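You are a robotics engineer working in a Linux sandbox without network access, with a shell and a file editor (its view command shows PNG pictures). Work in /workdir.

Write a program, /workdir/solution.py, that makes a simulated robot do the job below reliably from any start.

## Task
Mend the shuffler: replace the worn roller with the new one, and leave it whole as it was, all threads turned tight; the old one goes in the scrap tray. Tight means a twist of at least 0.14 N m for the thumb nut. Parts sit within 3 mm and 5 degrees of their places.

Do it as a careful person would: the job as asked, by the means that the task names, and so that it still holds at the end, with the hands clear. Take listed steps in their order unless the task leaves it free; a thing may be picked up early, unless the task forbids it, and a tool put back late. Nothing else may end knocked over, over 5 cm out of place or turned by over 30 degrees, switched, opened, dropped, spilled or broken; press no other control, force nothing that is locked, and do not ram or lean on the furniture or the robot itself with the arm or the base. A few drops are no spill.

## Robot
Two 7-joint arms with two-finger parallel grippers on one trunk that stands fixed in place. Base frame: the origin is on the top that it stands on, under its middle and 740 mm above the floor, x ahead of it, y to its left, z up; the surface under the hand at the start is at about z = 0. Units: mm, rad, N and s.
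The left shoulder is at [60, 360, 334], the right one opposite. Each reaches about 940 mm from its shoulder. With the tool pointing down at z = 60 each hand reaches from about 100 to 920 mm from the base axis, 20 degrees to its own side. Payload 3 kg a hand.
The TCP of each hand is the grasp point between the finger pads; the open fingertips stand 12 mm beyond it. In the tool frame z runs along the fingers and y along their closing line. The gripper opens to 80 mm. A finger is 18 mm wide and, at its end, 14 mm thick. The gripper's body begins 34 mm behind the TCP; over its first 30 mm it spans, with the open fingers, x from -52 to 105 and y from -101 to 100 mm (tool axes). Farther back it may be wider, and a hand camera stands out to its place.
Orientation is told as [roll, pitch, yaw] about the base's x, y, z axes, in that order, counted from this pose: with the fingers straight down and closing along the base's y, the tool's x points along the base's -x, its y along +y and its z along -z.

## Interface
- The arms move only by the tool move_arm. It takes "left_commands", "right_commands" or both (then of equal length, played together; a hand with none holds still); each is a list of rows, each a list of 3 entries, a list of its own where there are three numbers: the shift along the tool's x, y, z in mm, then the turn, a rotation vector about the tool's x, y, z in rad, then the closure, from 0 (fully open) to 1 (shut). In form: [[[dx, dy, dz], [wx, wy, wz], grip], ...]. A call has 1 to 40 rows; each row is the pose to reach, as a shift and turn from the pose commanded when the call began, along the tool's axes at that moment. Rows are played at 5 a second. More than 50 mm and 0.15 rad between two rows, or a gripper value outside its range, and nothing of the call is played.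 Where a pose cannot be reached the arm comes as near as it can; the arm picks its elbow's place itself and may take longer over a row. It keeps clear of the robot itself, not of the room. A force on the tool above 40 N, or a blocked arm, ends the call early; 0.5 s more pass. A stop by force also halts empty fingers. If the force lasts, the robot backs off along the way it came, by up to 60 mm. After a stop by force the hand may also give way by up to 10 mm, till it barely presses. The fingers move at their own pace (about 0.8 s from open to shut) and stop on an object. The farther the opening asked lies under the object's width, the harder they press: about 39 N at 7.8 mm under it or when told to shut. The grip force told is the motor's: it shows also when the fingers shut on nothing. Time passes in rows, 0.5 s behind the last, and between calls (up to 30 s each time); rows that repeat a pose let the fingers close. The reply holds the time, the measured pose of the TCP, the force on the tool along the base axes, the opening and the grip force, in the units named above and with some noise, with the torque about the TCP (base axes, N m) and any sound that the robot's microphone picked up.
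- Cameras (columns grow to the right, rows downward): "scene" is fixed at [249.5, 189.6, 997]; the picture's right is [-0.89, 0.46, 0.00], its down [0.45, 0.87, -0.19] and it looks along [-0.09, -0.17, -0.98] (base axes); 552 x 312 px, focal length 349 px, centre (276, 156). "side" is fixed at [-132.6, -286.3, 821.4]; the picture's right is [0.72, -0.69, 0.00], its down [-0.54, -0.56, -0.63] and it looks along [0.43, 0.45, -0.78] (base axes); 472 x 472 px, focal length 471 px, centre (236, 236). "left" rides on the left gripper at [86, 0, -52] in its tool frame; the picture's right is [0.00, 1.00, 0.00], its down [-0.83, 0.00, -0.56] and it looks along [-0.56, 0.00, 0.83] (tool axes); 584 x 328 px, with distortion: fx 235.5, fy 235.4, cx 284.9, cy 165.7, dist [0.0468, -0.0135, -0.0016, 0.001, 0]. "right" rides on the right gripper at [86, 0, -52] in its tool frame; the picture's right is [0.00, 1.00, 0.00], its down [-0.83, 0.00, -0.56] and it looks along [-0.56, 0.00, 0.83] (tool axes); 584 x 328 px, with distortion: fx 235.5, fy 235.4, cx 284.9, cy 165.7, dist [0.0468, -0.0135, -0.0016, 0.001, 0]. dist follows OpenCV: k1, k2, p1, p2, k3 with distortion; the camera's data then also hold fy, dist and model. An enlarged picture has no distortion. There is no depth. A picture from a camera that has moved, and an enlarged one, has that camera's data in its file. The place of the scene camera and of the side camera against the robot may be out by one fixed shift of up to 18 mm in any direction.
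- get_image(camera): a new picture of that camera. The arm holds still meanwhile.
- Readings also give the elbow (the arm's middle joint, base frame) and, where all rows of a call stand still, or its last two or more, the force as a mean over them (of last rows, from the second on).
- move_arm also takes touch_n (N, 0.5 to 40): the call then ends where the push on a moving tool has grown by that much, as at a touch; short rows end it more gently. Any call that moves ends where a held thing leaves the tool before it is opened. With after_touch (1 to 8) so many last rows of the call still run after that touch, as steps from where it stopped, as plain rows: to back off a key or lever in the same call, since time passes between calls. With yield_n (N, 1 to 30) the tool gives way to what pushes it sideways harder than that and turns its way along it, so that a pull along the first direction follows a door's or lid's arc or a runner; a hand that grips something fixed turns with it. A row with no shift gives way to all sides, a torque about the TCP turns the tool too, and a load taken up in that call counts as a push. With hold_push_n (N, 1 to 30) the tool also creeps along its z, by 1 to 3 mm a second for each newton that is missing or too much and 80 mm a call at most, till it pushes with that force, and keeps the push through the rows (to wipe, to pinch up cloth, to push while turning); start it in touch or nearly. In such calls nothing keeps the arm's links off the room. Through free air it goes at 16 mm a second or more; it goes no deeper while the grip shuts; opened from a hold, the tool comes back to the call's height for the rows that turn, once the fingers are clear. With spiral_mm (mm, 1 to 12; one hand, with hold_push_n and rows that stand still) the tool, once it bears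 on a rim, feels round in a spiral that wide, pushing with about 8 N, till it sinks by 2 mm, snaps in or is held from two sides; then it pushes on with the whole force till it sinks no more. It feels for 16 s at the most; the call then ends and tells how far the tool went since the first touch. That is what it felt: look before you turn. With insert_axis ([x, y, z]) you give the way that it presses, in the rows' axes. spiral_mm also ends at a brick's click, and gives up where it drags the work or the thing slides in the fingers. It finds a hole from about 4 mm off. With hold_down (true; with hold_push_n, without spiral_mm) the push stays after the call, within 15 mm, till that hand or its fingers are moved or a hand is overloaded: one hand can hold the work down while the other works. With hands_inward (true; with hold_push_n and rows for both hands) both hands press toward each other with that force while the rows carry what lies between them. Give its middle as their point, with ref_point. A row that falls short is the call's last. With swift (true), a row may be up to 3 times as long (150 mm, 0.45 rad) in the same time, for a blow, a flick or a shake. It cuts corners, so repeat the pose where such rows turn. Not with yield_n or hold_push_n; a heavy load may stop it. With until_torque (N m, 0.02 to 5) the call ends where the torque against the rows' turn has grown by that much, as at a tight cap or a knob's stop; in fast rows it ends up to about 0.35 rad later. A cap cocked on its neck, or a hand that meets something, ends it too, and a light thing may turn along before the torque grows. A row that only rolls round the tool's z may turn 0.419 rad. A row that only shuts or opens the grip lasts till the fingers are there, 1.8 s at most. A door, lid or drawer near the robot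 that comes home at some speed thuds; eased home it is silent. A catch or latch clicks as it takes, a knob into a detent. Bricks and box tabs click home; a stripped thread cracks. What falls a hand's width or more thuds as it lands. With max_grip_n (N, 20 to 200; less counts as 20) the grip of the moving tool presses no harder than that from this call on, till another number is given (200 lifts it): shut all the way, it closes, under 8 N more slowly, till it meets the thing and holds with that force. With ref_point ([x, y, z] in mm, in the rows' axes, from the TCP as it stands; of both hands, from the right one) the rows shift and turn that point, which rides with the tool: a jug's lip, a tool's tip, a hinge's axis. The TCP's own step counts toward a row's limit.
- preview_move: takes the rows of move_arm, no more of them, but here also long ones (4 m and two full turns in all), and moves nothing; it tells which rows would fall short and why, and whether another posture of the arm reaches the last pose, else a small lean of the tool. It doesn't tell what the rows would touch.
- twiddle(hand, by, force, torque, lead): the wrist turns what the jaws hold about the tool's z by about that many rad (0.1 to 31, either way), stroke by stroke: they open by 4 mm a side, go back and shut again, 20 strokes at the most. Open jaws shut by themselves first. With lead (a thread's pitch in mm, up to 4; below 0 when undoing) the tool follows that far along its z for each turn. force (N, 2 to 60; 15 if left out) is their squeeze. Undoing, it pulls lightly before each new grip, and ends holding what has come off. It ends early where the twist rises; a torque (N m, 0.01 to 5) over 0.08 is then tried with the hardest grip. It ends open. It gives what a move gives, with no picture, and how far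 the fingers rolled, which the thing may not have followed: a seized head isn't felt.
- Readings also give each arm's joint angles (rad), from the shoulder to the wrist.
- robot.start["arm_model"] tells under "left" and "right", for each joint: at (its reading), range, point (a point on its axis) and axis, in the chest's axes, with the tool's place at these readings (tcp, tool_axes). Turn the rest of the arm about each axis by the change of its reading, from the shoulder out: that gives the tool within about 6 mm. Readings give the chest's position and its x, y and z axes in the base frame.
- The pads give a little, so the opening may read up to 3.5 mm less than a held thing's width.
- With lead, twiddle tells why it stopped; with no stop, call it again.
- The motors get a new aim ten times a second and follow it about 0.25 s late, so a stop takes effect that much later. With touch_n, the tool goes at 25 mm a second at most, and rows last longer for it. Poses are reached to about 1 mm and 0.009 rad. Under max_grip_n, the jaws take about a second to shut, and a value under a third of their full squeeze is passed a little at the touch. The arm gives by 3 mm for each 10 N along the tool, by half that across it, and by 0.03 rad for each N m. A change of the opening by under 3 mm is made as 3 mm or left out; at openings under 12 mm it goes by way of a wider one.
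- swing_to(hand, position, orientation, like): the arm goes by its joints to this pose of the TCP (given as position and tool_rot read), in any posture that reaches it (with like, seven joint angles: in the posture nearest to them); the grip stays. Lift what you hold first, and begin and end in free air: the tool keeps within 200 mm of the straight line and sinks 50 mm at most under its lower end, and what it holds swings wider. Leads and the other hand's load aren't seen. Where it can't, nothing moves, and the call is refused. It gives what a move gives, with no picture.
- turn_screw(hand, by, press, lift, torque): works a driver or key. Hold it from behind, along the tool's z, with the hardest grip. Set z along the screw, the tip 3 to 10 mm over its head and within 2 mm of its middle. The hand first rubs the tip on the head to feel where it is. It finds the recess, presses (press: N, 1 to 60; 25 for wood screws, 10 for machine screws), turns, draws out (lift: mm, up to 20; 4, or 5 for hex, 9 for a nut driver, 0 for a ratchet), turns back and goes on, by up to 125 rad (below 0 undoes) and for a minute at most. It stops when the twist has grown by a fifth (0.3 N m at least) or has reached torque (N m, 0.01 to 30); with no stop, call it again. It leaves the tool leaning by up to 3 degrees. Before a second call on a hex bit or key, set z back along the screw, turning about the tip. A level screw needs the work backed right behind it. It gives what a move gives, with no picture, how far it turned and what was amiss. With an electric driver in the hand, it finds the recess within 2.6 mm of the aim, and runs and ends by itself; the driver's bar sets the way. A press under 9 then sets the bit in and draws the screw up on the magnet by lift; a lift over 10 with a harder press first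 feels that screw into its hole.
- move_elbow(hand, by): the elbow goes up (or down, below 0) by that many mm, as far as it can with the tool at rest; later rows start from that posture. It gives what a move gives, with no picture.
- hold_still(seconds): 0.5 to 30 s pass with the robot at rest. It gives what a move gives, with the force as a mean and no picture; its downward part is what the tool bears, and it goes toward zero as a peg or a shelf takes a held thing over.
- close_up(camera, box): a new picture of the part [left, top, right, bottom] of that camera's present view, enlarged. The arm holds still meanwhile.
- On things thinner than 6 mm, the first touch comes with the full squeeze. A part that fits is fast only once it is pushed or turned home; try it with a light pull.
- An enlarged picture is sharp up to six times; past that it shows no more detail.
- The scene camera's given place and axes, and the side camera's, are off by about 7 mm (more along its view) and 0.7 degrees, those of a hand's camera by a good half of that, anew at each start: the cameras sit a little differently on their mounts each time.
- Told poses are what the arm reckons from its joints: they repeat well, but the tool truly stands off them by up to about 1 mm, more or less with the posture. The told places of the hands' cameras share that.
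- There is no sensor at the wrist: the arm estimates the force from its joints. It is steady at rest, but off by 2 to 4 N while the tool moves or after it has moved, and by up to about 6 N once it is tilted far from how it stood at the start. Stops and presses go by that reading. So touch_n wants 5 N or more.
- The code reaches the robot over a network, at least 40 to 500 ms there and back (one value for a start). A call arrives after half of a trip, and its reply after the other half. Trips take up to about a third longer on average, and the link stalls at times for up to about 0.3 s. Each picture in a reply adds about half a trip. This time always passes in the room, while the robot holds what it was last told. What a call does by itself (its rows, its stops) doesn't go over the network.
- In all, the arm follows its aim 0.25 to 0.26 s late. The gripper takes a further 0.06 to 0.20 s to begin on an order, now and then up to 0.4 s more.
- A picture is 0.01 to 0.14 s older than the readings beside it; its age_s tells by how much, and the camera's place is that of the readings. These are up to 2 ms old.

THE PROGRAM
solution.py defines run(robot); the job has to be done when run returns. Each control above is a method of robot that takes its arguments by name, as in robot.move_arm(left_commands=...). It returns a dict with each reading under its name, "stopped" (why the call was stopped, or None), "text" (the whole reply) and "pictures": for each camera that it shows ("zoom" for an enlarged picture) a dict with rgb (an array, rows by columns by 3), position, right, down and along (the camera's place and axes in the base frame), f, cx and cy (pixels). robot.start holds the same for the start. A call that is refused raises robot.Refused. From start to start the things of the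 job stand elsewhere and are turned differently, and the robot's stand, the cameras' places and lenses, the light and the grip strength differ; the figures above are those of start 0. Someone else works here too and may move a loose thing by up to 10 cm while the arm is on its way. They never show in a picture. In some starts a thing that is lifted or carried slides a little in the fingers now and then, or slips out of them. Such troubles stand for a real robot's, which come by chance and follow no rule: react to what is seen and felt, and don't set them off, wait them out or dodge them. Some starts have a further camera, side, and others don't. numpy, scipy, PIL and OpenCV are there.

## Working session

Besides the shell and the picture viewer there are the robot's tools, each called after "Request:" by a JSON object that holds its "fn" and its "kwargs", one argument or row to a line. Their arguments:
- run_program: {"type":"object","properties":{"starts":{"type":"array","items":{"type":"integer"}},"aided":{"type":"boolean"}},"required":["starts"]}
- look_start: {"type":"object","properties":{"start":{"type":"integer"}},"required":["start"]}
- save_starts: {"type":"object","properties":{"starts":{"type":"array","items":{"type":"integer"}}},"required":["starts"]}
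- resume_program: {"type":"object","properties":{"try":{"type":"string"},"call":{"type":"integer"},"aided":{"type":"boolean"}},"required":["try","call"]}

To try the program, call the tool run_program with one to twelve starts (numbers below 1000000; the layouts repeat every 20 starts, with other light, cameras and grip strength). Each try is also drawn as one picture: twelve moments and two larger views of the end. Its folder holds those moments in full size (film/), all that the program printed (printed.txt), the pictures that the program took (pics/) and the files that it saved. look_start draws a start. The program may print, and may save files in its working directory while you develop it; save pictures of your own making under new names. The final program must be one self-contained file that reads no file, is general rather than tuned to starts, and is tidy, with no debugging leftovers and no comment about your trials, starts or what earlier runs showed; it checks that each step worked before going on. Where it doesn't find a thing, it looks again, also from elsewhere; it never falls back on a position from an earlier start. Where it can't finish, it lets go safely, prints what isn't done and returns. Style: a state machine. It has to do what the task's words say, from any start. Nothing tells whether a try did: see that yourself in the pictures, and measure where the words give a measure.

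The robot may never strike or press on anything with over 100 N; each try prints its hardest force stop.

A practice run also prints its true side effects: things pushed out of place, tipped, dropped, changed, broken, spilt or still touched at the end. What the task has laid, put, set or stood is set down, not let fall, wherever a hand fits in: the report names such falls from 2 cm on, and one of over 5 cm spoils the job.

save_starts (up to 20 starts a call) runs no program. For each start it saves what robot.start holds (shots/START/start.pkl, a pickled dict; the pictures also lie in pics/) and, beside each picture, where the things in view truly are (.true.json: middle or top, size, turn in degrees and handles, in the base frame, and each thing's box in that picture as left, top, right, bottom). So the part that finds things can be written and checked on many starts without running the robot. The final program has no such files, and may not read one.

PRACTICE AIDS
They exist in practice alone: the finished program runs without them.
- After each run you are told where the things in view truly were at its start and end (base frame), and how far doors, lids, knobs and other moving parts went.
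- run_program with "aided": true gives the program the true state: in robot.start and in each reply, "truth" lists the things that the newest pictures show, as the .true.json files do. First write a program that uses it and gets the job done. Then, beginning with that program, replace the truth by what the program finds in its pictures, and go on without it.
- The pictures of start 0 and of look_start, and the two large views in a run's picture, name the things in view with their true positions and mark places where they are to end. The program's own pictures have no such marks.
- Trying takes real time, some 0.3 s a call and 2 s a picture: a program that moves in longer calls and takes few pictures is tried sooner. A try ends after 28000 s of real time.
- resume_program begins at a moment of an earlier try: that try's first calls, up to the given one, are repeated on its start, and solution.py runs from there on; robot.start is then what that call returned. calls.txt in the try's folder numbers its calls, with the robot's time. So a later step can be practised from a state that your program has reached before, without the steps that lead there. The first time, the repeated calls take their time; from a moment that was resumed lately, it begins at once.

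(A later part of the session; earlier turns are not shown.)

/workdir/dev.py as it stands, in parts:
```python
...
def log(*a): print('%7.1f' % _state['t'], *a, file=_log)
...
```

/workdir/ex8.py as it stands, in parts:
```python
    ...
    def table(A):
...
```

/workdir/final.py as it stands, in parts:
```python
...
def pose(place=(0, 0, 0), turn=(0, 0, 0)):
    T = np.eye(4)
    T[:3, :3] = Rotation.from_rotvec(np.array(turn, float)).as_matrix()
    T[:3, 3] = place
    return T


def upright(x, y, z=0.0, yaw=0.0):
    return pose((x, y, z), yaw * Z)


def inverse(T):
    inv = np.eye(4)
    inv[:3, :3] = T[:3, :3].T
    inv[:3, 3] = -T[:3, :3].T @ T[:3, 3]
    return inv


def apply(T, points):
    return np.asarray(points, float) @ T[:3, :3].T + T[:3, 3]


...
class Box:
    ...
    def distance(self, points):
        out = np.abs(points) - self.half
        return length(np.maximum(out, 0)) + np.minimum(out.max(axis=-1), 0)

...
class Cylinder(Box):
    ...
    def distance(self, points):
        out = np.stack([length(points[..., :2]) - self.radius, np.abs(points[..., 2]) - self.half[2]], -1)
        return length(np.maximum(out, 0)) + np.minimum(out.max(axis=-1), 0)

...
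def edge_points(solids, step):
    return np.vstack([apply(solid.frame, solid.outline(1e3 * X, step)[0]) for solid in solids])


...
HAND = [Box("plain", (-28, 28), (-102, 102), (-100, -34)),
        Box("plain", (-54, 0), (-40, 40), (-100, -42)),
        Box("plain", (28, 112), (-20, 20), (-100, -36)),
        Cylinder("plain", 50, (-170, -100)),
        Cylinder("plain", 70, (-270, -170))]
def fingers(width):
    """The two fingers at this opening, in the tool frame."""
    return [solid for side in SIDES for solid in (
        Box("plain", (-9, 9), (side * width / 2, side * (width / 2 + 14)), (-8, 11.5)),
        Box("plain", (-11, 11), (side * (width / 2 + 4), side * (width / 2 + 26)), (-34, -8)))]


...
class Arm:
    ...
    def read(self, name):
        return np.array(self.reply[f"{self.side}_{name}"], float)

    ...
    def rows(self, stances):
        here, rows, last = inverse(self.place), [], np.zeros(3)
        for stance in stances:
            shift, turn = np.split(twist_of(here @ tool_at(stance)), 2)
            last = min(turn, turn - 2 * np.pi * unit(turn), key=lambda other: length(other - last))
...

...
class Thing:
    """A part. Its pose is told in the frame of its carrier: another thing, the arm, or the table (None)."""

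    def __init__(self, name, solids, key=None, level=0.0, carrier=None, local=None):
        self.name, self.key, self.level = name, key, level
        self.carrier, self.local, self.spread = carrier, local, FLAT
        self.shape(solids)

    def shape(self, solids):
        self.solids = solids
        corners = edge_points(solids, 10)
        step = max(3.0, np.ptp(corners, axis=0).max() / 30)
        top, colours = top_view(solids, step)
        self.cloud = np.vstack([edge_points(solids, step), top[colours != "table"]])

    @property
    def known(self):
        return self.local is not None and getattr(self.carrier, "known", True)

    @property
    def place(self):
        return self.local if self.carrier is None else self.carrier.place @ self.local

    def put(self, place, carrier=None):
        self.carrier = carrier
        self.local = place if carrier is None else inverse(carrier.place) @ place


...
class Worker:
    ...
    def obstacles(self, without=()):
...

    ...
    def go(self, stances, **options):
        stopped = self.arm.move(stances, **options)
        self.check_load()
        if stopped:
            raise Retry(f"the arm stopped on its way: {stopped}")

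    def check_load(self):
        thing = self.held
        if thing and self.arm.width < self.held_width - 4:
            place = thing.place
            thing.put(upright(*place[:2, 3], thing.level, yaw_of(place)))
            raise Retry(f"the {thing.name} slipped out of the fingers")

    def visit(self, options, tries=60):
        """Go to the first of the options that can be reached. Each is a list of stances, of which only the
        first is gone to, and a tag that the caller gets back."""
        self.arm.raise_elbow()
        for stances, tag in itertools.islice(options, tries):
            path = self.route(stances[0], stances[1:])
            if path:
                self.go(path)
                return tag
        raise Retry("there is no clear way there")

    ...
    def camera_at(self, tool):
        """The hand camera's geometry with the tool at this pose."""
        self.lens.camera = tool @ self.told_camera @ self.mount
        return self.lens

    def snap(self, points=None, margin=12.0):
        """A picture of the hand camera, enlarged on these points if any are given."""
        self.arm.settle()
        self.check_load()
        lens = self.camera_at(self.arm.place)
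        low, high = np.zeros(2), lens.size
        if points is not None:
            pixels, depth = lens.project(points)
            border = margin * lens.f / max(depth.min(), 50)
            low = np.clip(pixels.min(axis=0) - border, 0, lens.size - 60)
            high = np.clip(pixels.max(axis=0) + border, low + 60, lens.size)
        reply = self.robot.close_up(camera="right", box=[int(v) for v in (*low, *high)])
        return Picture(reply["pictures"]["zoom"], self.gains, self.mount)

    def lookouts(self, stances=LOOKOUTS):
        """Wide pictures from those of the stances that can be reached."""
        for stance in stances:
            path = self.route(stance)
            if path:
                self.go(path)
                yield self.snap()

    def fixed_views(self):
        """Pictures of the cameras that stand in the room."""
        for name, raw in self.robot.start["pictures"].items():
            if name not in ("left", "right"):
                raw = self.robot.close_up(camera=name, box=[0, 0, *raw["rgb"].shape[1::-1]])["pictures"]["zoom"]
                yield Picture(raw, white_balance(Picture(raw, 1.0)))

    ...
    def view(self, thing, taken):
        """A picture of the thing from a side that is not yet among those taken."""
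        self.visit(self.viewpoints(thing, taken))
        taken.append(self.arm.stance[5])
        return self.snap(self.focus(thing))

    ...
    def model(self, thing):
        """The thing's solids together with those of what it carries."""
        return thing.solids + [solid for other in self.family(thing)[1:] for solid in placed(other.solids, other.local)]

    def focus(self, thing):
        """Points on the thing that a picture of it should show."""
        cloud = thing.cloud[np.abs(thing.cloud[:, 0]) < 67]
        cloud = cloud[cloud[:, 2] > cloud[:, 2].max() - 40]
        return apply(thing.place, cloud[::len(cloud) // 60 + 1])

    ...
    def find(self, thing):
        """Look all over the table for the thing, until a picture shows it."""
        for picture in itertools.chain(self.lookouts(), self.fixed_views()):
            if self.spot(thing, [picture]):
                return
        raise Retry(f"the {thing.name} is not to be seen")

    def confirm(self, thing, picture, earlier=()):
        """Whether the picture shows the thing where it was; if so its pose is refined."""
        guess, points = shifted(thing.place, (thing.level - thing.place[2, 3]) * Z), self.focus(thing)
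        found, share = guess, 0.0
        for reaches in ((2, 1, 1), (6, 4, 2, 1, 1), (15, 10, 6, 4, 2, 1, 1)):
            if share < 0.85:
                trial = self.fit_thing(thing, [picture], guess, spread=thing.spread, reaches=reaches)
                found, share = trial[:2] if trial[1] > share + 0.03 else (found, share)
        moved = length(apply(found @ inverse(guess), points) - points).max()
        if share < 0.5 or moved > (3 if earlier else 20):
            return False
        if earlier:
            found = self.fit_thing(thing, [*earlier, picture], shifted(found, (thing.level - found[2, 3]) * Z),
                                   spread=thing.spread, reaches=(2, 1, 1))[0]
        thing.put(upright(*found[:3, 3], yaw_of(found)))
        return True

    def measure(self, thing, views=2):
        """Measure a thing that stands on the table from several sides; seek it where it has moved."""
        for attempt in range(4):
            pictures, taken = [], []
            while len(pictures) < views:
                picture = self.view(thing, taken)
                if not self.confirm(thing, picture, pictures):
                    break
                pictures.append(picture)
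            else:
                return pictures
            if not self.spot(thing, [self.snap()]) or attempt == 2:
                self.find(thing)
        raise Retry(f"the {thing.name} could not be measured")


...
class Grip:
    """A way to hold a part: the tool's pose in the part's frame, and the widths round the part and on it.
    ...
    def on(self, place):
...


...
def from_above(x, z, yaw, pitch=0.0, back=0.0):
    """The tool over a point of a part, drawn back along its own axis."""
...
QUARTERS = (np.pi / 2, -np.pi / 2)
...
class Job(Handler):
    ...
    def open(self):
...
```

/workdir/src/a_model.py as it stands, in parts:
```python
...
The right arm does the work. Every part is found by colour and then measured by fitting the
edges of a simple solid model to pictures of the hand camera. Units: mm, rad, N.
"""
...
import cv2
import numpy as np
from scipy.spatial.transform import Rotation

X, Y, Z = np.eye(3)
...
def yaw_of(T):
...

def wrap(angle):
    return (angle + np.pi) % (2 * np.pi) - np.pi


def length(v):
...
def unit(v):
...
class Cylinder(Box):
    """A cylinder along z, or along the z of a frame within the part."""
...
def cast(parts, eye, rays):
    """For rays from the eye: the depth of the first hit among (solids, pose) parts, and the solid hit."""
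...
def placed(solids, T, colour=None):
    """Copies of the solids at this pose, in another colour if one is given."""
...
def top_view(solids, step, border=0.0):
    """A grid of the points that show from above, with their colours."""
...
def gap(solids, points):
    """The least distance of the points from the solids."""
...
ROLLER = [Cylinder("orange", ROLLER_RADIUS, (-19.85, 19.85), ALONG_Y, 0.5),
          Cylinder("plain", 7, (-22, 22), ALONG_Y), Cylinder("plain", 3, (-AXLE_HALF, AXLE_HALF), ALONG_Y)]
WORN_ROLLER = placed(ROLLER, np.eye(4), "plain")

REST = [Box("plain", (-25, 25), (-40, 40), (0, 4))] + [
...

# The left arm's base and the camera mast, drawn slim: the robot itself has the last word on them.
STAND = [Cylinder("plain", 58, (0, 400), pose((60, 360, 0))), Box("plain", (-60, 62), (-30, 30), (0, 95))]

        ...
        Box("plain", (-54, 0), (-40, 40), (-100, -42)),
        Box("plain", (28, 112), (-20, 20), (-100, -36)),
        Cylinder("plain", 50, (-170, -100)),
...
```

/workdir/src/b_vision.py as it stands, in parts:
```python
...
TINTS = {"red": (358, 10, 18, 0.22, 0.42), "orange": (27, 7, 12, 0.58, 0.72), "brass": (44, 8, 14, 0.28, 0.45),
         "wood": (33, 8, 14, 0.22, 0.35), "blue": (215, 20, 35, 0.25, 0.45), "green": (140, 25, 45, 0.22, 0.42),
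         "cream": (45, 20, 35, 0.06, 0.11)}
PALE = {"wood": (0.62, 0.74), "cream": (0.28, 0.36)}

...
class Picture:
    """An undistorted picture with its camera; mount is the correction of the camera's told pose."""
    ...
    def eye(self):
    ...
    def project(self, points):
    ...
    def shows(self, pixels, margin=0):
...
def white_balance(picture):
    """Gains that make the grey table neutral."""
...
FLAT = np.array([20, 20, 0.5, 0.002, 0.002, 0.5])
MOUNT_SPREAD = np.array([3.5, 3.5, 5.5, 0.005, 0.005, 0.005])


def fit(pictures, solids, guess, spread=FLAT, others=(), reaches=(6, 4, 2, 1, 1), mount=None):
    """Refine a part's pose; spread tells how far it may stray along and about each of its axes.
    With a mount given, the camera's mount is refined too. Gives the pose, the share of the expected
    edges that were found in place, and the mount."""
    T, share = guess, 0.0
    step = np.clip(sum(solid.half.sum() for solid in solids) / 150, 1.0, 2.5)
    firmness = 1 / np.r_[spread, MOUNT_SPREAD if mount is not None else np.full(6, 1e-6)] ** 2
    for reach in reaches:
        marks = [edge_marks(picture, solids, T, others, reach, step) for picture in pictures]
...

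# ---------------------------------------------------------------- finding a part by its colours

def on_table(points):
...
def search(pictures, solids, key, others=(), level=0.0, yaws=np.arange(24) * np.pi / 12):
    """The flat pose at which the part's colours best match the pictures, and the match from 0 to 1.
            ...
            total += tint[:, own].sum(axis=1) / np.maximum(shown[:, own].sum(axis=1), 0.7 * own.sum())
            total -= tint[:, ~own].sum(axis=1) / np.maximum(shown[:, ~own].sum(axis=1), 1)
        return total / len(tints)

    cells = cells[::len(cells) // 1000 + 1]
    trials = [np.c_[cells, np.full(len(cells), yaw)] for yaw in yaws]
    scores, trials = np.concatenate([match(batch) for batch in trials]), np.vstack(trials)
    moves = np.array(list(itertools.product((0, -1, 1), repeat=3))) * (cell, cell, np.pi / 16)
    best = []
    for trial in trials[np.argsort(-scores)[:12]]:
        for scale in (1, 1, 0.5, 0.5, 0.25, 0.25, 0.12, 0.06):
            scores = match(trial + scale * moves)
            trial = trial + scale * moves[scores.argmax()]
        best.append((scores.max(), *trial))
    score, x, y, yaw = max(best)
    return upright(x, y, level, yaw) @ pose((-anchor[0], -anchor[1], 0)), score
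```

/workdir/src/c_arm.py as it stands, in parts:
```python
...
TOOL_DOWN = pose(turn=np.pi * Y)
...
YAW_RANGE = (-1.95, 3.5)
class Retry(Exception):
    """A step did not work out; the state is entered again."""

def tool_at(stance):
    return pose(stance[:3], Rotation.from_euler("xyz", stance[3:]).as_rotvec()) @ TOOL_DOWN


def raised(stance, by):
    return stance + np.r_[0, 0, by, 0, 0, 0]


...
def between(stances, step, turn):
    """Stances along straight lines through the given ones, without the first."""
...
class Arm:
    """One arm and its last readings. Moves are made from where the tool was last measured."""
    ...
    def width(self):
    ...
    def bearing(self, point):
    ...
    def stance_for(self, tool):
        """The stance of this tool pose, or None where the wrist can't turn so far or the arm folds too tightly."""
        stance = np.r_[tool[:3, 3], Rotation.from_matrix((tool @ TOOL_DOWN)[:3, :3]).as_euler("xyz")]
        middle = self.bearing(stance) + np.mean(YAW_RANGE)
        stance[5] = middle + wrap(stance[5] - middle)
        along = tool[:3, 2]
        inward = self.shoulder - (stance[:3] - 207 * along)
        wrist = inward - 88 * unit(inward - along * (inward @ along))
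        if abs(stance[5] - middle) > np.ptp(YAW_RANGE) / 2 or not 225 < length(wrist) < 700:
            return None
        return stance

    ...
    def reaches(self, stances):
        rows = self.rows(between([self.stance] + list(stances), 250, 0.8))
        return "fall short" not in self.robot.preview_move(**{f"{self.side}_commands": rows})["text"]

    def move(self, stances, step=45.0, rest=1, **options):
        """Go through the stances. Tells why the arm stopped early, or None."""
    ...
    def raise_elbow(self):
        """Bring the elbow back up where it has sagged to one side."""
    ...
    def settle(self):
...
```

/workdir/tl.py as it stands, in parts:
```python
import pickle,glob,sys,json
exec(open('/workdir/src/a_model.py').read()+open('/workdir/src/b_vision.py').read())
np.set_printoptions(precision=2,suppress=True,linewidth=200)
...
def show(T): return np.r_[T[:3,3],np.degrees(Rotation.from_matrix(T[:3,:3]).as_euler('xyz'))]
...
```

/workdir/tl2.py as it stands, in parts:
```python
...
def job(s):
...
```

```bash
cd /workdir; cat > t10.py <<'E'
exec(open('tl2.py').read())
j=job(4)
for t in [j.feeder,*j.nuts]: t.local=None
ob=j.obstacles([j.new]); P=j.new.place
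print('shuffler corners',apply(j.shuffler.place,[(-62.7,67.6,55),(-62.7,-67.6,55),(0,-58,90)]))
for yaw,pitch,lean in ((-1,-.35,0),(-1,-.35,-.1),(-1,-.45,-.1),(-1,-.35,.2),(-1,-.2,.2),(1,.45,.2),(1,.6,0),(1,.6,-.1)):
  for back,off in ((7,0),(9,0),(7,10),(9,10),(9,-10)):
    tool=P@pose(turn=lean*Y)@pose(off*Y)@from_above(0,0,yaw*np.pi/2,pitch,back)
    near=apply(inverse(tool),ob); out=[]
    for s in HAND+fingers(38):
        d=s.distance(apply(inverse(s.frame),near)); k=d.argmin(); low=apply(tool,edge_points([s],10))[:,2].min()
        if d[k]<6: out.append('%.1f@%s t%s'%(d[k],ob[k].round(),near[k].round()))
        if low<5: out.append('low %.1f'%low)
    print(yaw,pitch,lean,back,off,tool[:3,3].round(),out)
E
python3 t10.py | cut -c1-220
```

```text
shuffler corners [[399.72 214.3   55.  ]
 [275.27 267.13  55.  ]
 [259.61 205.66  90.  ]]
-1 -0.35 0 7 0 [198. 327.  26.] ['-4.0@[271. 253.  55.] t[ 23.  98. -40.]']
-1 -0.35 0 9 0 [199. 327.  27.] ['-3.8@[271. 257.  55.] t[ 24.  94. -38.]']
-1 -0.35 0 7 10 [207. 331.  26.] ['-4.6@[277. 266.  55.] t[ 23.  88. -40.]']
-1 -0.35 0 9 10 [208. 332.  27.] ['-3.9@[277. 266.  55.] t[ 23.  88. -38.]']
-1 -0.35 0 9 -10 [190. 323.  27.] ['0.6@[268. 251.  55.] t[ 29.  99. -40.]']
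-1 -0.35 -0.1 7 0 [198. 328.  26.] ['2.8@[271. 257.  55.] t[ 28.  97. -31.]', '5.2@[191. 351.   4.] t[ 10. -26.  17.]']
-1 -0.35 -0.1 9 0 [198. 328.  27.] ['4.6@[274. 260.  55.] t[ 31.  96. -31.]']
-1 -0.35 -0.1 7 10 [207. 332.  26.] ['2.3@[279. 266.  55.] t[ 28.  93. -32.]', '5.2@[202. 356.   4.] t[ 12. -26.  16.]']
-1 -0.35 -0.1 9 10 [208. 332.  27.] ['4.3@[279. 266.  55.] t[ 28.  93. -30.]']
-1 -0.35 -0.1 9 -10 [189. 324.  27.] ['5.5@[268. 251.  55.] t[ 32. 102. -30.]']
-1 -0.45 -0.1 7 0 [198. 328.  25.] ['-1.1@[274. 260.  55.] t[ 27.  96. -35.]', '4.5@[191. 351.   4.] t[ 11. -26.  16.]']
-1 -0.45 -0.1 9 0 [199. 328.  27.] ['0.2@[274. 264.  55.] t[ 28.  92. -34.]']
-1 -0.45 -0.1 7 10 [208. 332.  25.] ['-0.8@[284. 264.  55.] t[ 27.  97. -36.]', '4.7@[199. 355.   4.] t[ 10. -26.  16.]']
-1 -0.45 -0.1 9 10 [208. 333.  27.] ['0.3@[285. 263.  55.] t[ 28.  98. -34.]']
-1 -0.45 -0.1 9 -10 [190. 324.  27.] ['0.7@[268. 251.  55.] t[ 28. 102. -33.]']
-1 -0.35 0.2 7 0 [199. 326.  25.] ['-12.2@[268. 251.  55.] t[ 13.  90. -56.]', '2.6@[212. 306.   4.] t[ 9. 27. 14.]']
-1 -0.35 0.2 9 0 [200. 326.  27.] ['-12.2@[268. 251.  55.] t[ 13.  90. -54.]', '4.5@[215. 307.   4.] t[12. 27. 15.]']
-1 -0.35 0.2 7 10 [208. 330.  25.] ['-17.0@[271. 257.  55.] t[  9.  85. -54.]', '2.6@[223. 311.   4.] t[11. 27. 13.]']
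-1 -0.35 0.2 9 10 [209. 330.  27.] ['-17.0@[271. 257.  55.] t[  9.  85. -52.]', '4.3@[223. 311.   4.] t[11. 27. 15.]']
-1 -0.35 0.2 9 -10 [190. 322.  27.] ['-7.9@[268. 246.  55.] t[ 20.  94. -58.]', '4.3@[204. 302.   4.] t[10. 27. 16.]']
-1 -0.2 0.2 7 0 [198. 325.  26.] ['-7.9@[268. 246.  55.] t[ 20.  94. -54.]', '3.7@[215. 307.   4.] t[11. 27. 15.]']
-1 -0.2 0.2 9 0 [198. 325.  28.] ['-7.9@[268. 246.  55.] t[ 20.  94. -52.]', '5.5@[215. 307.   4.] t[11. 27. 17.]']
-1 -0.2 0.2 7 10 [207. 330.  26.] ['-12.2@[268. 251.  55.] t[ 12.  90. -52.]', '3.5@[223. 311.   4.] t[10. 27. 15.]']
-1 -0.2 0.2 9 10 [207. 329.  28.] ['-12.2@[268. 251.  55.] t[ 12.  90. -50.]', '5.5@[223. 311.   4.] t[10. 27. 17.]']
-1 -0.2 0.2 9 -10 [189. 321.  28.] ['-3.5@[265. 239.  55.] t[ 24.  98. -54.]', '5.6@[204. 302.   4.] t[ 9. 27. 17.]']
1 0.45 0.2 7 0 [199. 326.  25.] ['-16.4@[271. 257.  55.] t[-12. -85. -59.]', '1.8@[212. 306.   4.] t[-10. -27.  13.]']
1 0.45 0.2 9 0 [200. 326.  27.] ['-16.4@[271. 257.  55.] t[-12. -85. -57.]', '3.7@[212. 306.   4.] t[-10. -27.  15.]']
1 0.45 0.2 7 10 [208. 330.  25.] ['-20.2@[274. 264.  55.] t[ -8. -80. -56.]', '2.2@[220. 310.   4.] t[ -9. -27.  14.]']
1 0.45 0.2 9 10 [209. 330.  27.] ['-19.7@[274. 264.  55.] t[ -8. -80. -54.]', '3.6@[223. 311.   4.] t[-11. -27.  14.]']
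1 0.45 0.2 9 -10 [191. 322.  27.] ['-12.2@[268. 251.  55.] t[-15. -90. -59.]', '3.6@[204. 302.   4.] t[-11. -27.  15.]']
1 0.6 0 7 0 [200. 328.  25.] ['-11.8@[274. 264.  55.] t[-16. -89. -48.]']
1 0.6 0 9 0 [201. 328.  26.] ['-11.7@[274. 264.  55.] t[-16. -89. -46.]']
1 0.6 0 7 10 [209. 332.  25.] ['-10.9@[279. 266.  55.] t[-12. -90. -45.]']
1 0.6 0 9 10 [210. 332.  26.] ['-8.9@[279. 266.  55.] t[-12. -90. -43.]']
1 0.6 0 9 -10 [192. 324.  26.] ['-7.9@[271. 257.  55.] t[-20. -94. -48.]']
1 0.6 -0.1 7 0 [199. 328.  25.] ['-6.2@[274. 264.  55.] t[-21. -92. -40.]', '3.8@[191. 351.   4.] t[-12.  26.  14.]']
1 0.6 -0.1 9 0 [200. 329.  26.] ['-4.2@[274. 264.  55.] t[-21. -92. -38.]', '5.3@[191. 351.   4.] t[-12.  26.  16.]']
1 0.6 -0.1 7 10 [208. 332.  25.] ['-5.1@[284. 264.  55.] t[-21. -97. -39.]', '3.6@[199. 355.   4.] t[-11.  26.  15.]']
1 0.6 -0.1 9 10 [209. 333.  26.] ['-3.7@[285. 263.  55.] t[-22. -98. -38.]', '5.4@[199. 355.   4.] t[-11.  26.  17.]']
1 0.6 -0.1 9 -10 [191. 325.  26.] ['-2.5@[271. 257.  55.] t[-25. -97. -40.]', '5.4@[183. 347.   4.] t[-13.  26.  15.]']
```

```bash
cd /workdir; cat > t11.py <<'E'
exec(open('tl2.py').read())
j=job(4); P=upright(196,326,19,np.radians(-65))
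L=[l.split()[5:] for l in open('runs/015_start4/log.txt') if ' yaw ' in l and 'pitch' in l][:12]
k=0; rows=[]
ax=np.array([(60,360,z) for z in range(0,400,5)],float)
for yaw in QUARTERS:
    for pitch in (-0.35,-0.2,0,0.2,0.45,0.7):
        for lean,r in zip((-.4,-.3,-.2,0,.2),L[k]):
            tool=Grip(from_above(0,0,yaw,pitch,7),38,21,lean).on(P); near=apply(inverse(tool),ax)
            ds=[s.distance(apply(inverse(s.frame),near)) for s in HAND]
            if r!='?': rows.append((min(d.min() for d in ds),r,round(yaw,1),pitch,lean,['%d@%d'%(d.min(),ax[d.argmin(),2]) for d in ds]))
        k+=1
for r in sorted(rows)[-22:]: print('%.0f'%r[0],*r[1:])
E
python3 t11.py
```

```text
44 - 1.6 0 -0.2 ['80@90', '112@115', '47@120', '71@190', '43@285']
44 - -1.6 0 -0.2 ['80@45', '61@115', '144@120', '71@190', '43@285']
46 - 1.6 -0.35 0.2 ['46@130', '99@125', '69@25', '79@145', '60@185']
48 - 1.6 0.2 -0.2 ['89@50', '125@60', '47@140', '96@125', '84@195']
61 - 1.6 -0.2 0.2 ['60@135', '112@130', '72@45', '89@125', '73@195']
61 - -1.6 0.2 0.2 ['60@135', '73@65', '146@130', '89@125', '73@195']
68 - 1.6 0 0 ['80@120', '119@120', '68@65', '90@130', '70@200']
69 - 1.6 0.2 0 ['89@65', '128@65', '68@85', '107@130', '99@205']
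70 - -1.6 0 0 ['80@60', '73@70', '152@65', '90@130', '70@200']
73 - 1.6 0.45 0 ['101@70', '138@65', '73@105', '132@135', '141@205']
73 - -1.6 -0.2 -0.3 ['89@40', '73@65', '156@50', '92@120', '79@195']
76 - -1.6 -0.2 -0.2 ['89@50', '75@70', '157@50', '96@125', '84@195']
77 - 1.6 0 0.2 ['80@80', '123@75', '77@65', '104@130', '95@205']
80 - -1.6 0 0.2 ['80@80', '80@75', '157@65', '104@130', '95@205']
82 - -1.6 -0.2 0 ['89@65', '81@80', '160@55', '107@130', '99@205']
82 - 1.6 0.2 0.2 ['89@85', '132@75', '81@85', '121@135', '122@210']
83 - -1.6 -0.35 -0.2 ['96@50', '83@75', '162@45', '112@130', '111@200']
89 Y -1.6 -0.35 0 ['96@65', '89@85', '164@50', '122@135', '124@205']
89 Y -1.6 -0.2 0.2 ['89@85', '89@85', '163@60', '121@135', '122@210']
90 Y 1.6 0.45 0.2 ['101@85', '142@70', '90@110', '144@135', '159@210']
97 Y -1.6 -0.35 0.2 ['96@85', '97@90', '167@55', '135@135', '143@210']
103 p 1.6 0.7 0.2 ['113@85', '151@65', '103@125', '167@130', '197@195']
```

```bash
cd /workdir; mkdir -p old && cp -r src old/src_014 && python3 - <<'E'
import re
def sub(f,a,b,n=1):
    s=open(f).read(); assert s.count(a)>=1,(f,a); open(f,'w').write(s.replace(a,b,n))
A='src/a_model.py'
sub(A,'''import numpy as np
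from scipy.spatial''','''import numpy as np
from scipy.ndimage import maximum_filter1d
from scipy.spatial''')
sub(A,'''def wrap(angle):''','''def levelled(T, axis):
    """The pose turned round this axis of its own until its x is level."""
    return T @ pose(turn=-np.arctan(T[2, 0] / (T[2, :3] @ np.cross(axis, X) + 1e-9)) * axis)


def wrap(angle):''')
sub(A,'''WORN_ROLLER = placed(ROLLER, np.eye(4), "plain")
''','''WORN_ROLLER = placed(ROLLER[:1], np.eye(4), "drab") + ROLLER[1:]
ANY_ROLLER = placed(ROLLER, np.eye(4), "plain")
''')
sub(A,'''# The left arm's base and the camera mast, drawn slim: the robot itself has the last word on them.
STAND = [Cylinder("plain", 58,''','''# The left arm's base and the foot of the camera mast; the robot itself has the last word on them.
STAND = [Cylinder("plain", 77,''')
sub(A,'(28, 112), (-20, 20)','(28, 108), (-20, 20)')
B='src/b_vision.py'
sub(B,'''         "cream": (45, 20, 35, 0.06, 0.11)}
PALE = {"wood": (0.62, 0.74), "cream": (0.28, 0.36)}''','''         "cream": (45, 20, 35, 0.06, 0.11), "drab": (30, 18, 35, 0.06, 0.11)}
# saturation: full up to, none from
PALE = {"cream": (0.28, 0.36), "drab": (0.34, 0.45)}''')
sub(B,'''         "wood": (33, 8, 14, 0.22, 0.35), "blue"''','''         "blue"''')
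sub(B,'''MOUNT_SPREAD =''','''LOOSE = np.array([5, 5, 5, 0.12, 0.12, 0.12])
MOUNT_SPREAD =''')
C='src/c_arm.py'
sub(C,'not 225 < length(wrist) < 700','not 220 < length(wrist) < 700')
sub(C,'''        rows = self.rows(between([self.stance] + list(stances), 250, 0.8))
''','''        stances = between([self.stance] + list(stances), 250, 0.8)
        rows = self.rows(stances[::-(len(stances) // 41 + 1)][::-1])
''')
sub(C,'''def tool_at(stance):''','''class NoWay(Retry):
    """None of the poses in question can be reached."""


def tool_at(stance):''')
sub(C,'''def raised(stance, by):''','''def stance_of(tool, yaw):
    """The stance of this tool pose whose yaw is nearest to the given one."""
    stance = np.r_[tool[:3, 3], Rotation.from_matrix((tool @ TOOL_DOWN)[:3, :3]).as_euler("xyz")]
    stance[5] = yaw + wrap(stance[5] - yaw)
    return stance


def raised(stance, by):''')
sub(C,'''        stance = np.r_[tool[:3, 3], Rotation.from_matrix((tool @ TOOL_DOWN)[:3, :3]).as_euler("xyz")]
        middle = self.bearing(stance) + np.mean(YAW_RANGE)
        stance[5] = middle + wrap(stance[5] - middle)
        along = tool[:3, 2]
''','''        middle = self.bearing(tool[:3, 3]) + np.mean(YAW_RANGE)
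        stance, along = stance_of(tool, middle), tool[:3, 2]
''')
sub(C,'''        if abs(stance[5] - middle) > np.ptp(YAW_RANGE) / 2 or not 220 < length(wrist) < 700:
''','''        if along[2] > -0.3 or abs(stance[5] - middle) > np.ptp(YAW_RANGE) / 2 or not 220 < length(wrist) < 700:
''')
E
grep -n "wood" src/*.py
cat > src/d_world.py <<'E'


# ---------------------------------------------------------------- what is known of the things

class Thing:
    """A part. Its pose is told in the frame of its carrier: another thing, the arm, or the table (None).
    The key is the colour by which it is found. Its levels are the heights at which it can stand, and its
    level is None while it lies in some other way. A round part has an axis."""

    def __init__(self, name, solids, key=None, levels=(0.0,), axis=None, carrier=None, local=None):
        self.name, self.key, self.axis = name, key, axis
        self.levels, self.level = levels, levels[0]
        self.carrier, self.local = carrier, local
        self.shape(solids)

    def shape(self, solids):
        self.solids = solids
        step = max(3.0, np.ptp(edge_points(solids, 10), axis=0).max() / 30)
        top, colours = top_view(solids, step)
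        self.cloud = np.vstack([edge_points(solids, step), top[colours != "table"]])

    @property
    def known(self):
        return self.local is not None and getattr(self.carrier, "known", True)

    @property
    def place(self):
        return self.local if self.carrier is None else self.carrier.place @ self.local

    def put(self, place, carrier=None):
        self.carrier = carrier
        self.local = place if carrier is None else inverse(carrier.place) @ place

    def lie(self, place):
        """Note that it lies loose. Near a pose in which it can stand, it is taken to stand."""
        if self.axis is not None:
            place = levelled(place, self.axis)
        level = min(self.levels, key=lambda z: abs(z - place[2, 3]))
        self.level = level if abs(level - place[2, 3]) < 2.5 and place[2, 2] > np.cos(0.15) else None
        self.put(place if self.level is None else upright(*place[:2, 3], level, yaw_of(place)))

    def steady(self, spread):
        """The spread without the turn about its axis, which no picture shows."""
        return spread if self.axis is None else spread * np.r_[1, 1, 1, 1.001 - self.axis]


# ---------------------------------------------------------------- moving clear of the things

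HUB = np.array([340.0, 20.0])
CEILING = 450.0


class Mover:
    """The right arm among the things that it knows of."""

    def __init__(self, robot):
        self.robot, self.arm = robot, Arm(robot, "right")
        self.things, self.lost, self.held_width = [], None, 0.0
        outline = edge_points(STAND, 12)
        foot = outline[(outline[:, 2] == 0) & (outline[:, 1] > 200)]
        self.fixtures = np.vstack([outline] + [foot + z * Z for z in range(12, 400, 12)])

    @property
    def held(self):
        return next((thing for thing in self.things if thing.carrier is self.arm), None)

    def family(self, thing):
        return [thing] + [other for other in self.things if other.carrier is thing]

    def around(self, without=()):
        return [thing for thing in self.things if thing.known and thing not in without and thing is not self.held]

    def parts(self, without=()):
        return [(thing.solids, thing.place) for thing in self.around(without)]

    def obstacles(self, without=()):
        return np.vstack([self.fixtures] + [apply(thing.place, thing.cloud) for thing in self.around(without)])

    def clearance(self, obstacles, margin, width=None):
        """A test of stances: the fingers keep this margin from the obstacles and the table, the hand 4 mm more.
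        The load counts with the fingers, unless these are to be taken at another width."""
        tips = fingers(self.arm.width if width is None else width)
        if self.held and width is None:
            tips += placed(self.held.solids, self.held.local)
        groups = [(solids, edge_points(solids, 12), need) for solids, need in ((tips, margin), (HAND, margin + 4))]

        def clear(stance):
            tool = tool_at(stance)
            if any((points @ tool[2, :3]).min() + tool[2, 3] < need for _, points, need in groups):
                return False
            near = apply(inverse(tool), obstacles[length(obstacles - stance[:3]) < 300])
            for solids, points, need in groups:
                inside = np.all((near > points.min(axis=0) - 20) & (near < points.max(axis=0) + 20), axis=1)
                if gap(solids, near[inside]) < need:
                    return False
            return True
        return clear

    def skim(self, corners, clear):
        """The way through the corners, lifted over what stands in it; None where that is too high."""
        way = np.array(corners[:1] + between(corners, 20, 0.15))
        for stance in way:
            while not clear(stance):
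                stance[2] += 15
                if stance[2] > CEILING:
                    return None
        way[:, 2] = maximum_filter1d(way[:, 2], 3)
        return way

    def route(self, goal, onward=()):
        """A clear way to the goal from which the arm also reaches the onward stances. A load is carried low.
        Where the straight way fails, the hand does its turning nearer to the middle of the table."""
        start, obstacles = self.arm.stance, self.obstacles()
        roomy, narrow = (self.clearance(obstacles, margin) for margin in (10, 2))
        height = (min if self.held else max)(start[2], goal[2])
        for rise, swerve in ((0, 0), (0, 110), (60, 170), (150, 230)):
            up, over = raised(start, height + rise - start[2]), raised(goal, height + rise - goal[2])
            for stance in (up, over):
                stance[:2] += unit(HUB - stance[:2]) * min(swerve, length(HUB - stance[:2]))
            way = self.skim([start, up, over, goal] if swerve else [up, over], roomy)
            if way is None:
                continue
            way[0, 2], way[-1, 2] = max(way[0, 2], start[2]), max(way[-1, 2], goal[2])
            bends = np.r_[True, length(np.diff(way, 2, axis=0)) > 1e-6, True]
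            path = [*way[bends], goal]
            if all(map(narrow, between(path[-2:], 15, 1))) and self.arm.reaches(path + list(onward)):
                return path
        return None

    def go(self, stances, **options):
        stopped = self.arm.move(stances, **options)
        self.check_load()
        if stopped:
            raise Retry(f"the arm stopped on its way: {stopped}")

    def visit(self, options, tries=40):
        """Go to the first of the options that can be reached. Each is a list of stances, of which only the
        first is gone to, and a tag that the caller gets back."""
        self.arm.raise_elbow()
        self.check_load()
        for stances, tag in itertools.islice(options, tries):
            path = self.route(stances[0], stances[1:])
            if path:
                self.go(path)
                return tag
        raise NoWay("there is no clear way there")

    def check_load(self):
        thing = self.held
        if thing and (self.arm.width < self.held_width - 4 or "left the tool" in (self.arm.reply["stopped"] or "")):
            self.lose(thing)
            raise Retry(f"the {thing.name} slipped out of the fingers")

    def lose(self, thing):
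        """Note that the thing has to be sought; till then it is taken to lie right under its last place."""
        place = thing.place
        drop = cast(self.parts(self.family(thing)), place[:3, 3] + CEILING * Z, -Z[None])[0][0]
        floor = max(place[2, 3] + CEILING - drop, 0)
        thing.lie(upright(*place[:2, 3], floor + thing.levels[-1], yaw_of(place)))
        self.lost = thing


# ---------------------------------------------------------------- looking

CAMERA_TILT = 0.598
LOOKOUTS = np.array([(335, -60, 400, 0, 0.4, 1.3), (335, 180, 400, 0, 0.4, 1.3), (300, 280, 310, 0, 0, 1.7),
                     (240, 60, 380, 0, 0.2, 2.4), (500, 0, 400, 0, 0.2, 0.6), (440, -280, 400, 0, 0.4, 0.2)])
# Heights of what a fallen part may lie on, and turns that it may have taken.
LEDGES = (0, 17, 36, 55, 70, 83)
TUMBLES = [tilt * np.array([np.cos(heading), np.sin(heading), 0])
           for tilt, count in ((0, 1), (0.45, 4), (1.4, 8), (np.pi, 1), (2.2, 6))
           for heading in np.arange(count) * 2 * np.pi / count]


class Looker(Mover):
    """The arm with its camera: finds and measures the things."""

    def __init__(self, robot):
        super().__init__(robot)
        self.gains, self.mount = np.ones(3), np.eye(4)
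        self.lens = Picture(robot.start["pictures"]["right"], self.gains)
        self.told_camera = inverse(self.arm.place) @ self.lens.told

    def camera_at(self, tool):
        """The hand camera's geometry with the tool at this pose."""
        self.lens.camera = tool @ self.told_camera @ self.mount
        return self.lens

    def hand_parts(self, tool, without=()):
        parts = [(fingers(self.arm.width), tool)]
        if self.held and self.held not in without:
            parts.append((self.held.solids, tool @ self.held.local))
        return parts

    def model(self, thing):
        """The thing's solids together with those of what it carries."""
        return thing.solids + [solid for other in self.family(thing)[1:] for solid in placed(other.solids, other.local)]

    def focus(self, thing):
        """Points on the thing that a picture of it should show."""
        cloud = thing.cloud[np.abs(thing.cloud[:, 0]) < 67]
        cloud = cloud[cloud[:, 2] > cloud[:, 2].max() - 40]
        return apply(thing.place, cloud[::len(cloud) // 60 + 1])

    def snap(self, points=None, margin=12.0):
        """A picture of the hand camera, enlarged on these points if any are given."""
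        self.arm.settle()
        self.check_load()
        lens = self.camera_at(self.arm.place)
        low, high = np.zeros(2), lens.size
        if points is not None:
            pixels, depth = lens.project(points)
            border = margin * lens.f / max(depth.min(), 50)
            low = np.clip(pixels.min(axis=0) - border, 0, lens.size - 60)
            high = np.clip(pixels.max(axis=0) + border, low + 60, lens.size)
        reply = self.robot.close_up(camera="right", box=[int(v) for v in (*low, *high)])
        return Picture(reply["pictures"]["zoom"], self.gains, self.mount)

    def lookouts(self, stances=LOOKOUTS):
        """Wide pictures from those of the stances that can be reached."""
        for stance in stances:
            path = self.route(stance)
            if path:
                self.go(path)
                yield self.snap()

    def fixed_views(self):
        """Pictures of the cameras that stand in the room."""
        for name, raw in self.robot.start["pictures"].items():
            if name not in ("left", "right"):
                raw = self.robot.close_up(camera=name, box=[0, 0, *raw["rgb"].shape[1::-1]])["pictures"]["zoom"]
                yield Picture(raw, white_balance(Picture(raw, 1.0)))

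    def viewpoints(self, thing, taken, slant):
        """Stances from which the camera sees the thing, best first: near the present yaw, far from the yaws
        taken, and looking at this slant from the vertical."""
        points, clear, options = self.focus(thing), self.clearance(self.obstacles(), 10), []
        distance, yaw = 135 + 0.5 * np.ptp(points, axis=0)[:2].max(), self.arm.stance[5]
        for turn, pitch, ahead, aside, further in itertools.product(
                np.arange(-8, 8) * np.pi / 8, (0, 0.35, -0.25, 0.65), (0.3, 0.05), (0, 0.5, -0.5), (1, 1.4)):
            crowding = sum(max(0, 1.5 - abs(wrap(yaw + turn - other))) for other in taken)
            cost = (0.4 * abs(turn) + 2 * crowding + 0.5 * abs(pitch) + abs(aside) + 2 * further
                    + 2 * abs(CAMERA_TILT - ahead - pitch - slant))
            options.append((cost, yaw + turn, pitch, ahead, aside, further))
        for _, turn, pitch, ahead, aside, further in sorted(options):
            tool = tool_at(np.array([0, 0, 0, 0, pitch, turn]))
            sight = unit(np.array([-np.sin(CAMERA_TILT - ahead), aside, np.cos(CAMERA_TILT - ahead)]))
            tool[:3, 3] = points.mean(axis=0) - apply(tool, self.told_camera[:3, 3] + further * distance * sight)
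            stance = self.arm.stance_for(tool)
            if stance is None or not clear(stance):
                continue
            lens = self.camera_at(tool)
            screens = self.parts(self.family(thing)) + self.hand_parts(tool) + [(STAND, np.eye(4))]
            free = cast(screens, lens.eye, points - lens.eye)[0] > 0.9
            if np.mean(lens.shows(lens.project(points)[0], 8)) > 0.95 and np.mean(free) > 0.75:
                yield [stance], None

    def view(self, thing, taken, margin=12.0, slant=0.3):
        """A picture of the thing from a side that is not yet among those taken."""
        self.visit(self.viewpoints(thing, taken, slant))
        taken.append(self.arm.stance[5])
        return self.snap(self.focus(thing), margin)

    def fit_thing(self, thing, pictures, guess, spread, reaches, mount=None):
        others = self.parts(self.family(thing)) + self.hand_parts(self.arm.place)
        return fit(pictures, self.model(thing), guess, thing.steady(spread), others, reaches, mount)

    def spot(self, thing, pictures, duds=()):
        """Search pictures, each by itself, for a thing on the table. Tells whether it was found."""
        solids, others = self.model(thing), self.parts(self.family(thing)) + list(duds)
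        key = "red" if any(solid.colour == "red" for solid in solids) else thing.key
        found, score = best(search([picture], solids, key, others, thing.level or thing.levels[-1])
                            for picture in pictures)
        if score > 0.45:
            thing.lie(found)
        return score > 0.45

    def find(self, thing, duds=()):
        """Look all over the table for the thing, until a picture shows it."""
        for picture in itertools.chain(self.lookouts(), self.fixed_views()):
            if self.spot(thing, [picture], duds):
                return
        raise Retry(f"the {thing.name} is not to be seen")

    def locate(self, thing):
        """Find a small part that has fallen or been moved, however it lies and whatever it lies on."""
        duds = []
        for _ in range(6):
            taken = []
            pictures = [self.view(thing, taken, 80, 0.6) for _ in range(3)]
            alike = duds + [(other.solids, other.place) for other in self.around([thing])
                            if other.key in (thing.key, "cream")]
            found, score = best(search(pictures, thing.solids, thing.key, alike, thing.levels[-1] + ledge)
                                for ledge in LEDGES)
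            if score > 0.25 and length((found - thing.place)[:2, 3]) > 40:
                thing.put(found)
                self.lose(thing)
                continue
            if score > 0.25:
                place, share = best(self.tumbled(thing, pictures, found), enough=0.85)
                if share > 0.55:
                    return thing.lie(place)
                duds.append((thing.solids, found))
            self.find(thing, duds)
        raise Retry(f"the {thing.name} is not to be seen")

    def tumbled(self, thing, pictures, rough):
        """Fits that start from the rough pose turned over in many ways. One that floats or is sunk counts less."""
        middle = pose(thing.cloud.mean(axis=0))
        beneath = [solid for solids, T in self.parts(self.family(thing)) for solid in placed(solids, T)]
        for turn in TUMBLES:
            guess = rough @ middle @ pose(turn=turn) @ inverse(middle)
            found, share, _ = self.fit_thing(thing, pictures, guess, 4 * LOOSE, (10, 7, 5, 3, 2, 1, 1))
            points = apply(found, thing.cloud)
            support = min(points[:, 2].min(), gap(beneath, points))
            yield found, share - max(abs(support) - 4.5, 0) / 10

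    def confirm(self, thing, picture, earlier=()):
        """Whether the picture shows the thing where it was; if so its pose is refined."""
        standing, points = thing.level is not None, self.focus(thing)

        def refit(pictures, guess, reaches):
            if standing:
                guess = upright(*guess[:2, 3], thing.level, yaw_of(guess))
            return self.fit_thing(thing, pictures, guess, FLAT if standing else LOOSE, reaches)[:2]

        found, share = best((refit([picture], thing.place, reaches) for reaches in WIDENING), enough=0.85)
        moved = length(apply(found @ inverse(thing.place), points) - points).max()
        if share < 0.5 or moved > (3 if earlier and standing else 6 if earlier else 20):
            return False
        if earlier:
            found = refit([*earlier, picture], found, WIDENING[0])[0]
        thing.put(upright(*found[:3, 3], yaw_of(found)) if standing else found)
        return True

    def measure(self, thing, views=2):
        """Measure a loose thing from several sides; seek it where it has moved. Gives the pictures."""
        for attempt in range(4):
            pictures, taken = [], []
            while len(pictures) < views:
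                picture = self.view(thing, taken)
                if not self.confirm(thing, picture, pictures):
                    break
                pictures.append(picture)
            else:
                return pictures
            if thing in self.portable and (attempt or thing.level is None):
                self.lose(thing)
                raise Retry(f"the {thing.name} does not lie as it did")
            if not self.spot(thing, [self.snap()]) or attempt == 2:
                self.find(thing)
        raise Retry(f"the {thing.name} could not be measured")
E
python3 - <<'E'
def sub(f,a,b,n=1):
    s=open(f).read(); assert s.count(a)>=1,(f,a); open(f,'w').write(s.replace(a,b,n))
B='/workdir/src/b_vision.py'
sub(B,'''def fit(pictures, solids, guess, spread=FLAT, others=(), reaches=(6, 4, 2, 1, 1), mount=None):''','''def fit(pictures, solids, guess, spread, others, reaches, mount=None):''')
sub(B,'''MOUNT_SPREAD = np.array([3.5, 3.5, 5.5, 0.005, 0.005, 0.005])
''','''MOUNT_SPREAD = np.array([3.5, 3.5, 5.5, 0.005, 0.005, 0.005])
# How far edges are sought in the rounds of a fit: first near, then ever farther afield.
WIDENING = ((2, 1, 1), (6, 4, 2, 1, 1), (15, 10, 6, 4, 2, 1, 1))
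''')
sub(B,'''# ---------------------------------------------------------------- finding a part by its colours
''','''def best(trials, enough=np.inf):
    """The best of some (pose, score) trials, or the first that is good enough. Near ties go to the earlier."""
    winner = (None, -1.0)
    for trial in trials:
        if trial[1] > winner[1] + 0.02:
            winner = trial
        if winner[1] >= enough:
            break
    return winner


# ---------------------------------------------------------------- finding a part by its colours
''')
sub(B,'''    best = []
''','''    peaks = []
''')
sub(B,'best.append((scores.max(), *trial))','peaks.append((scores.max(), *trial))')
sub(B,'max(best)','max(peaks)')
sub('/workdir/src/d_world.py','self.things, self.lost, self.held_width = [], None, 0.0','self.things, self.portable = [], []\n        self.lost, self.held_width = None, 0.0')
E
```

```text
(no output)
```

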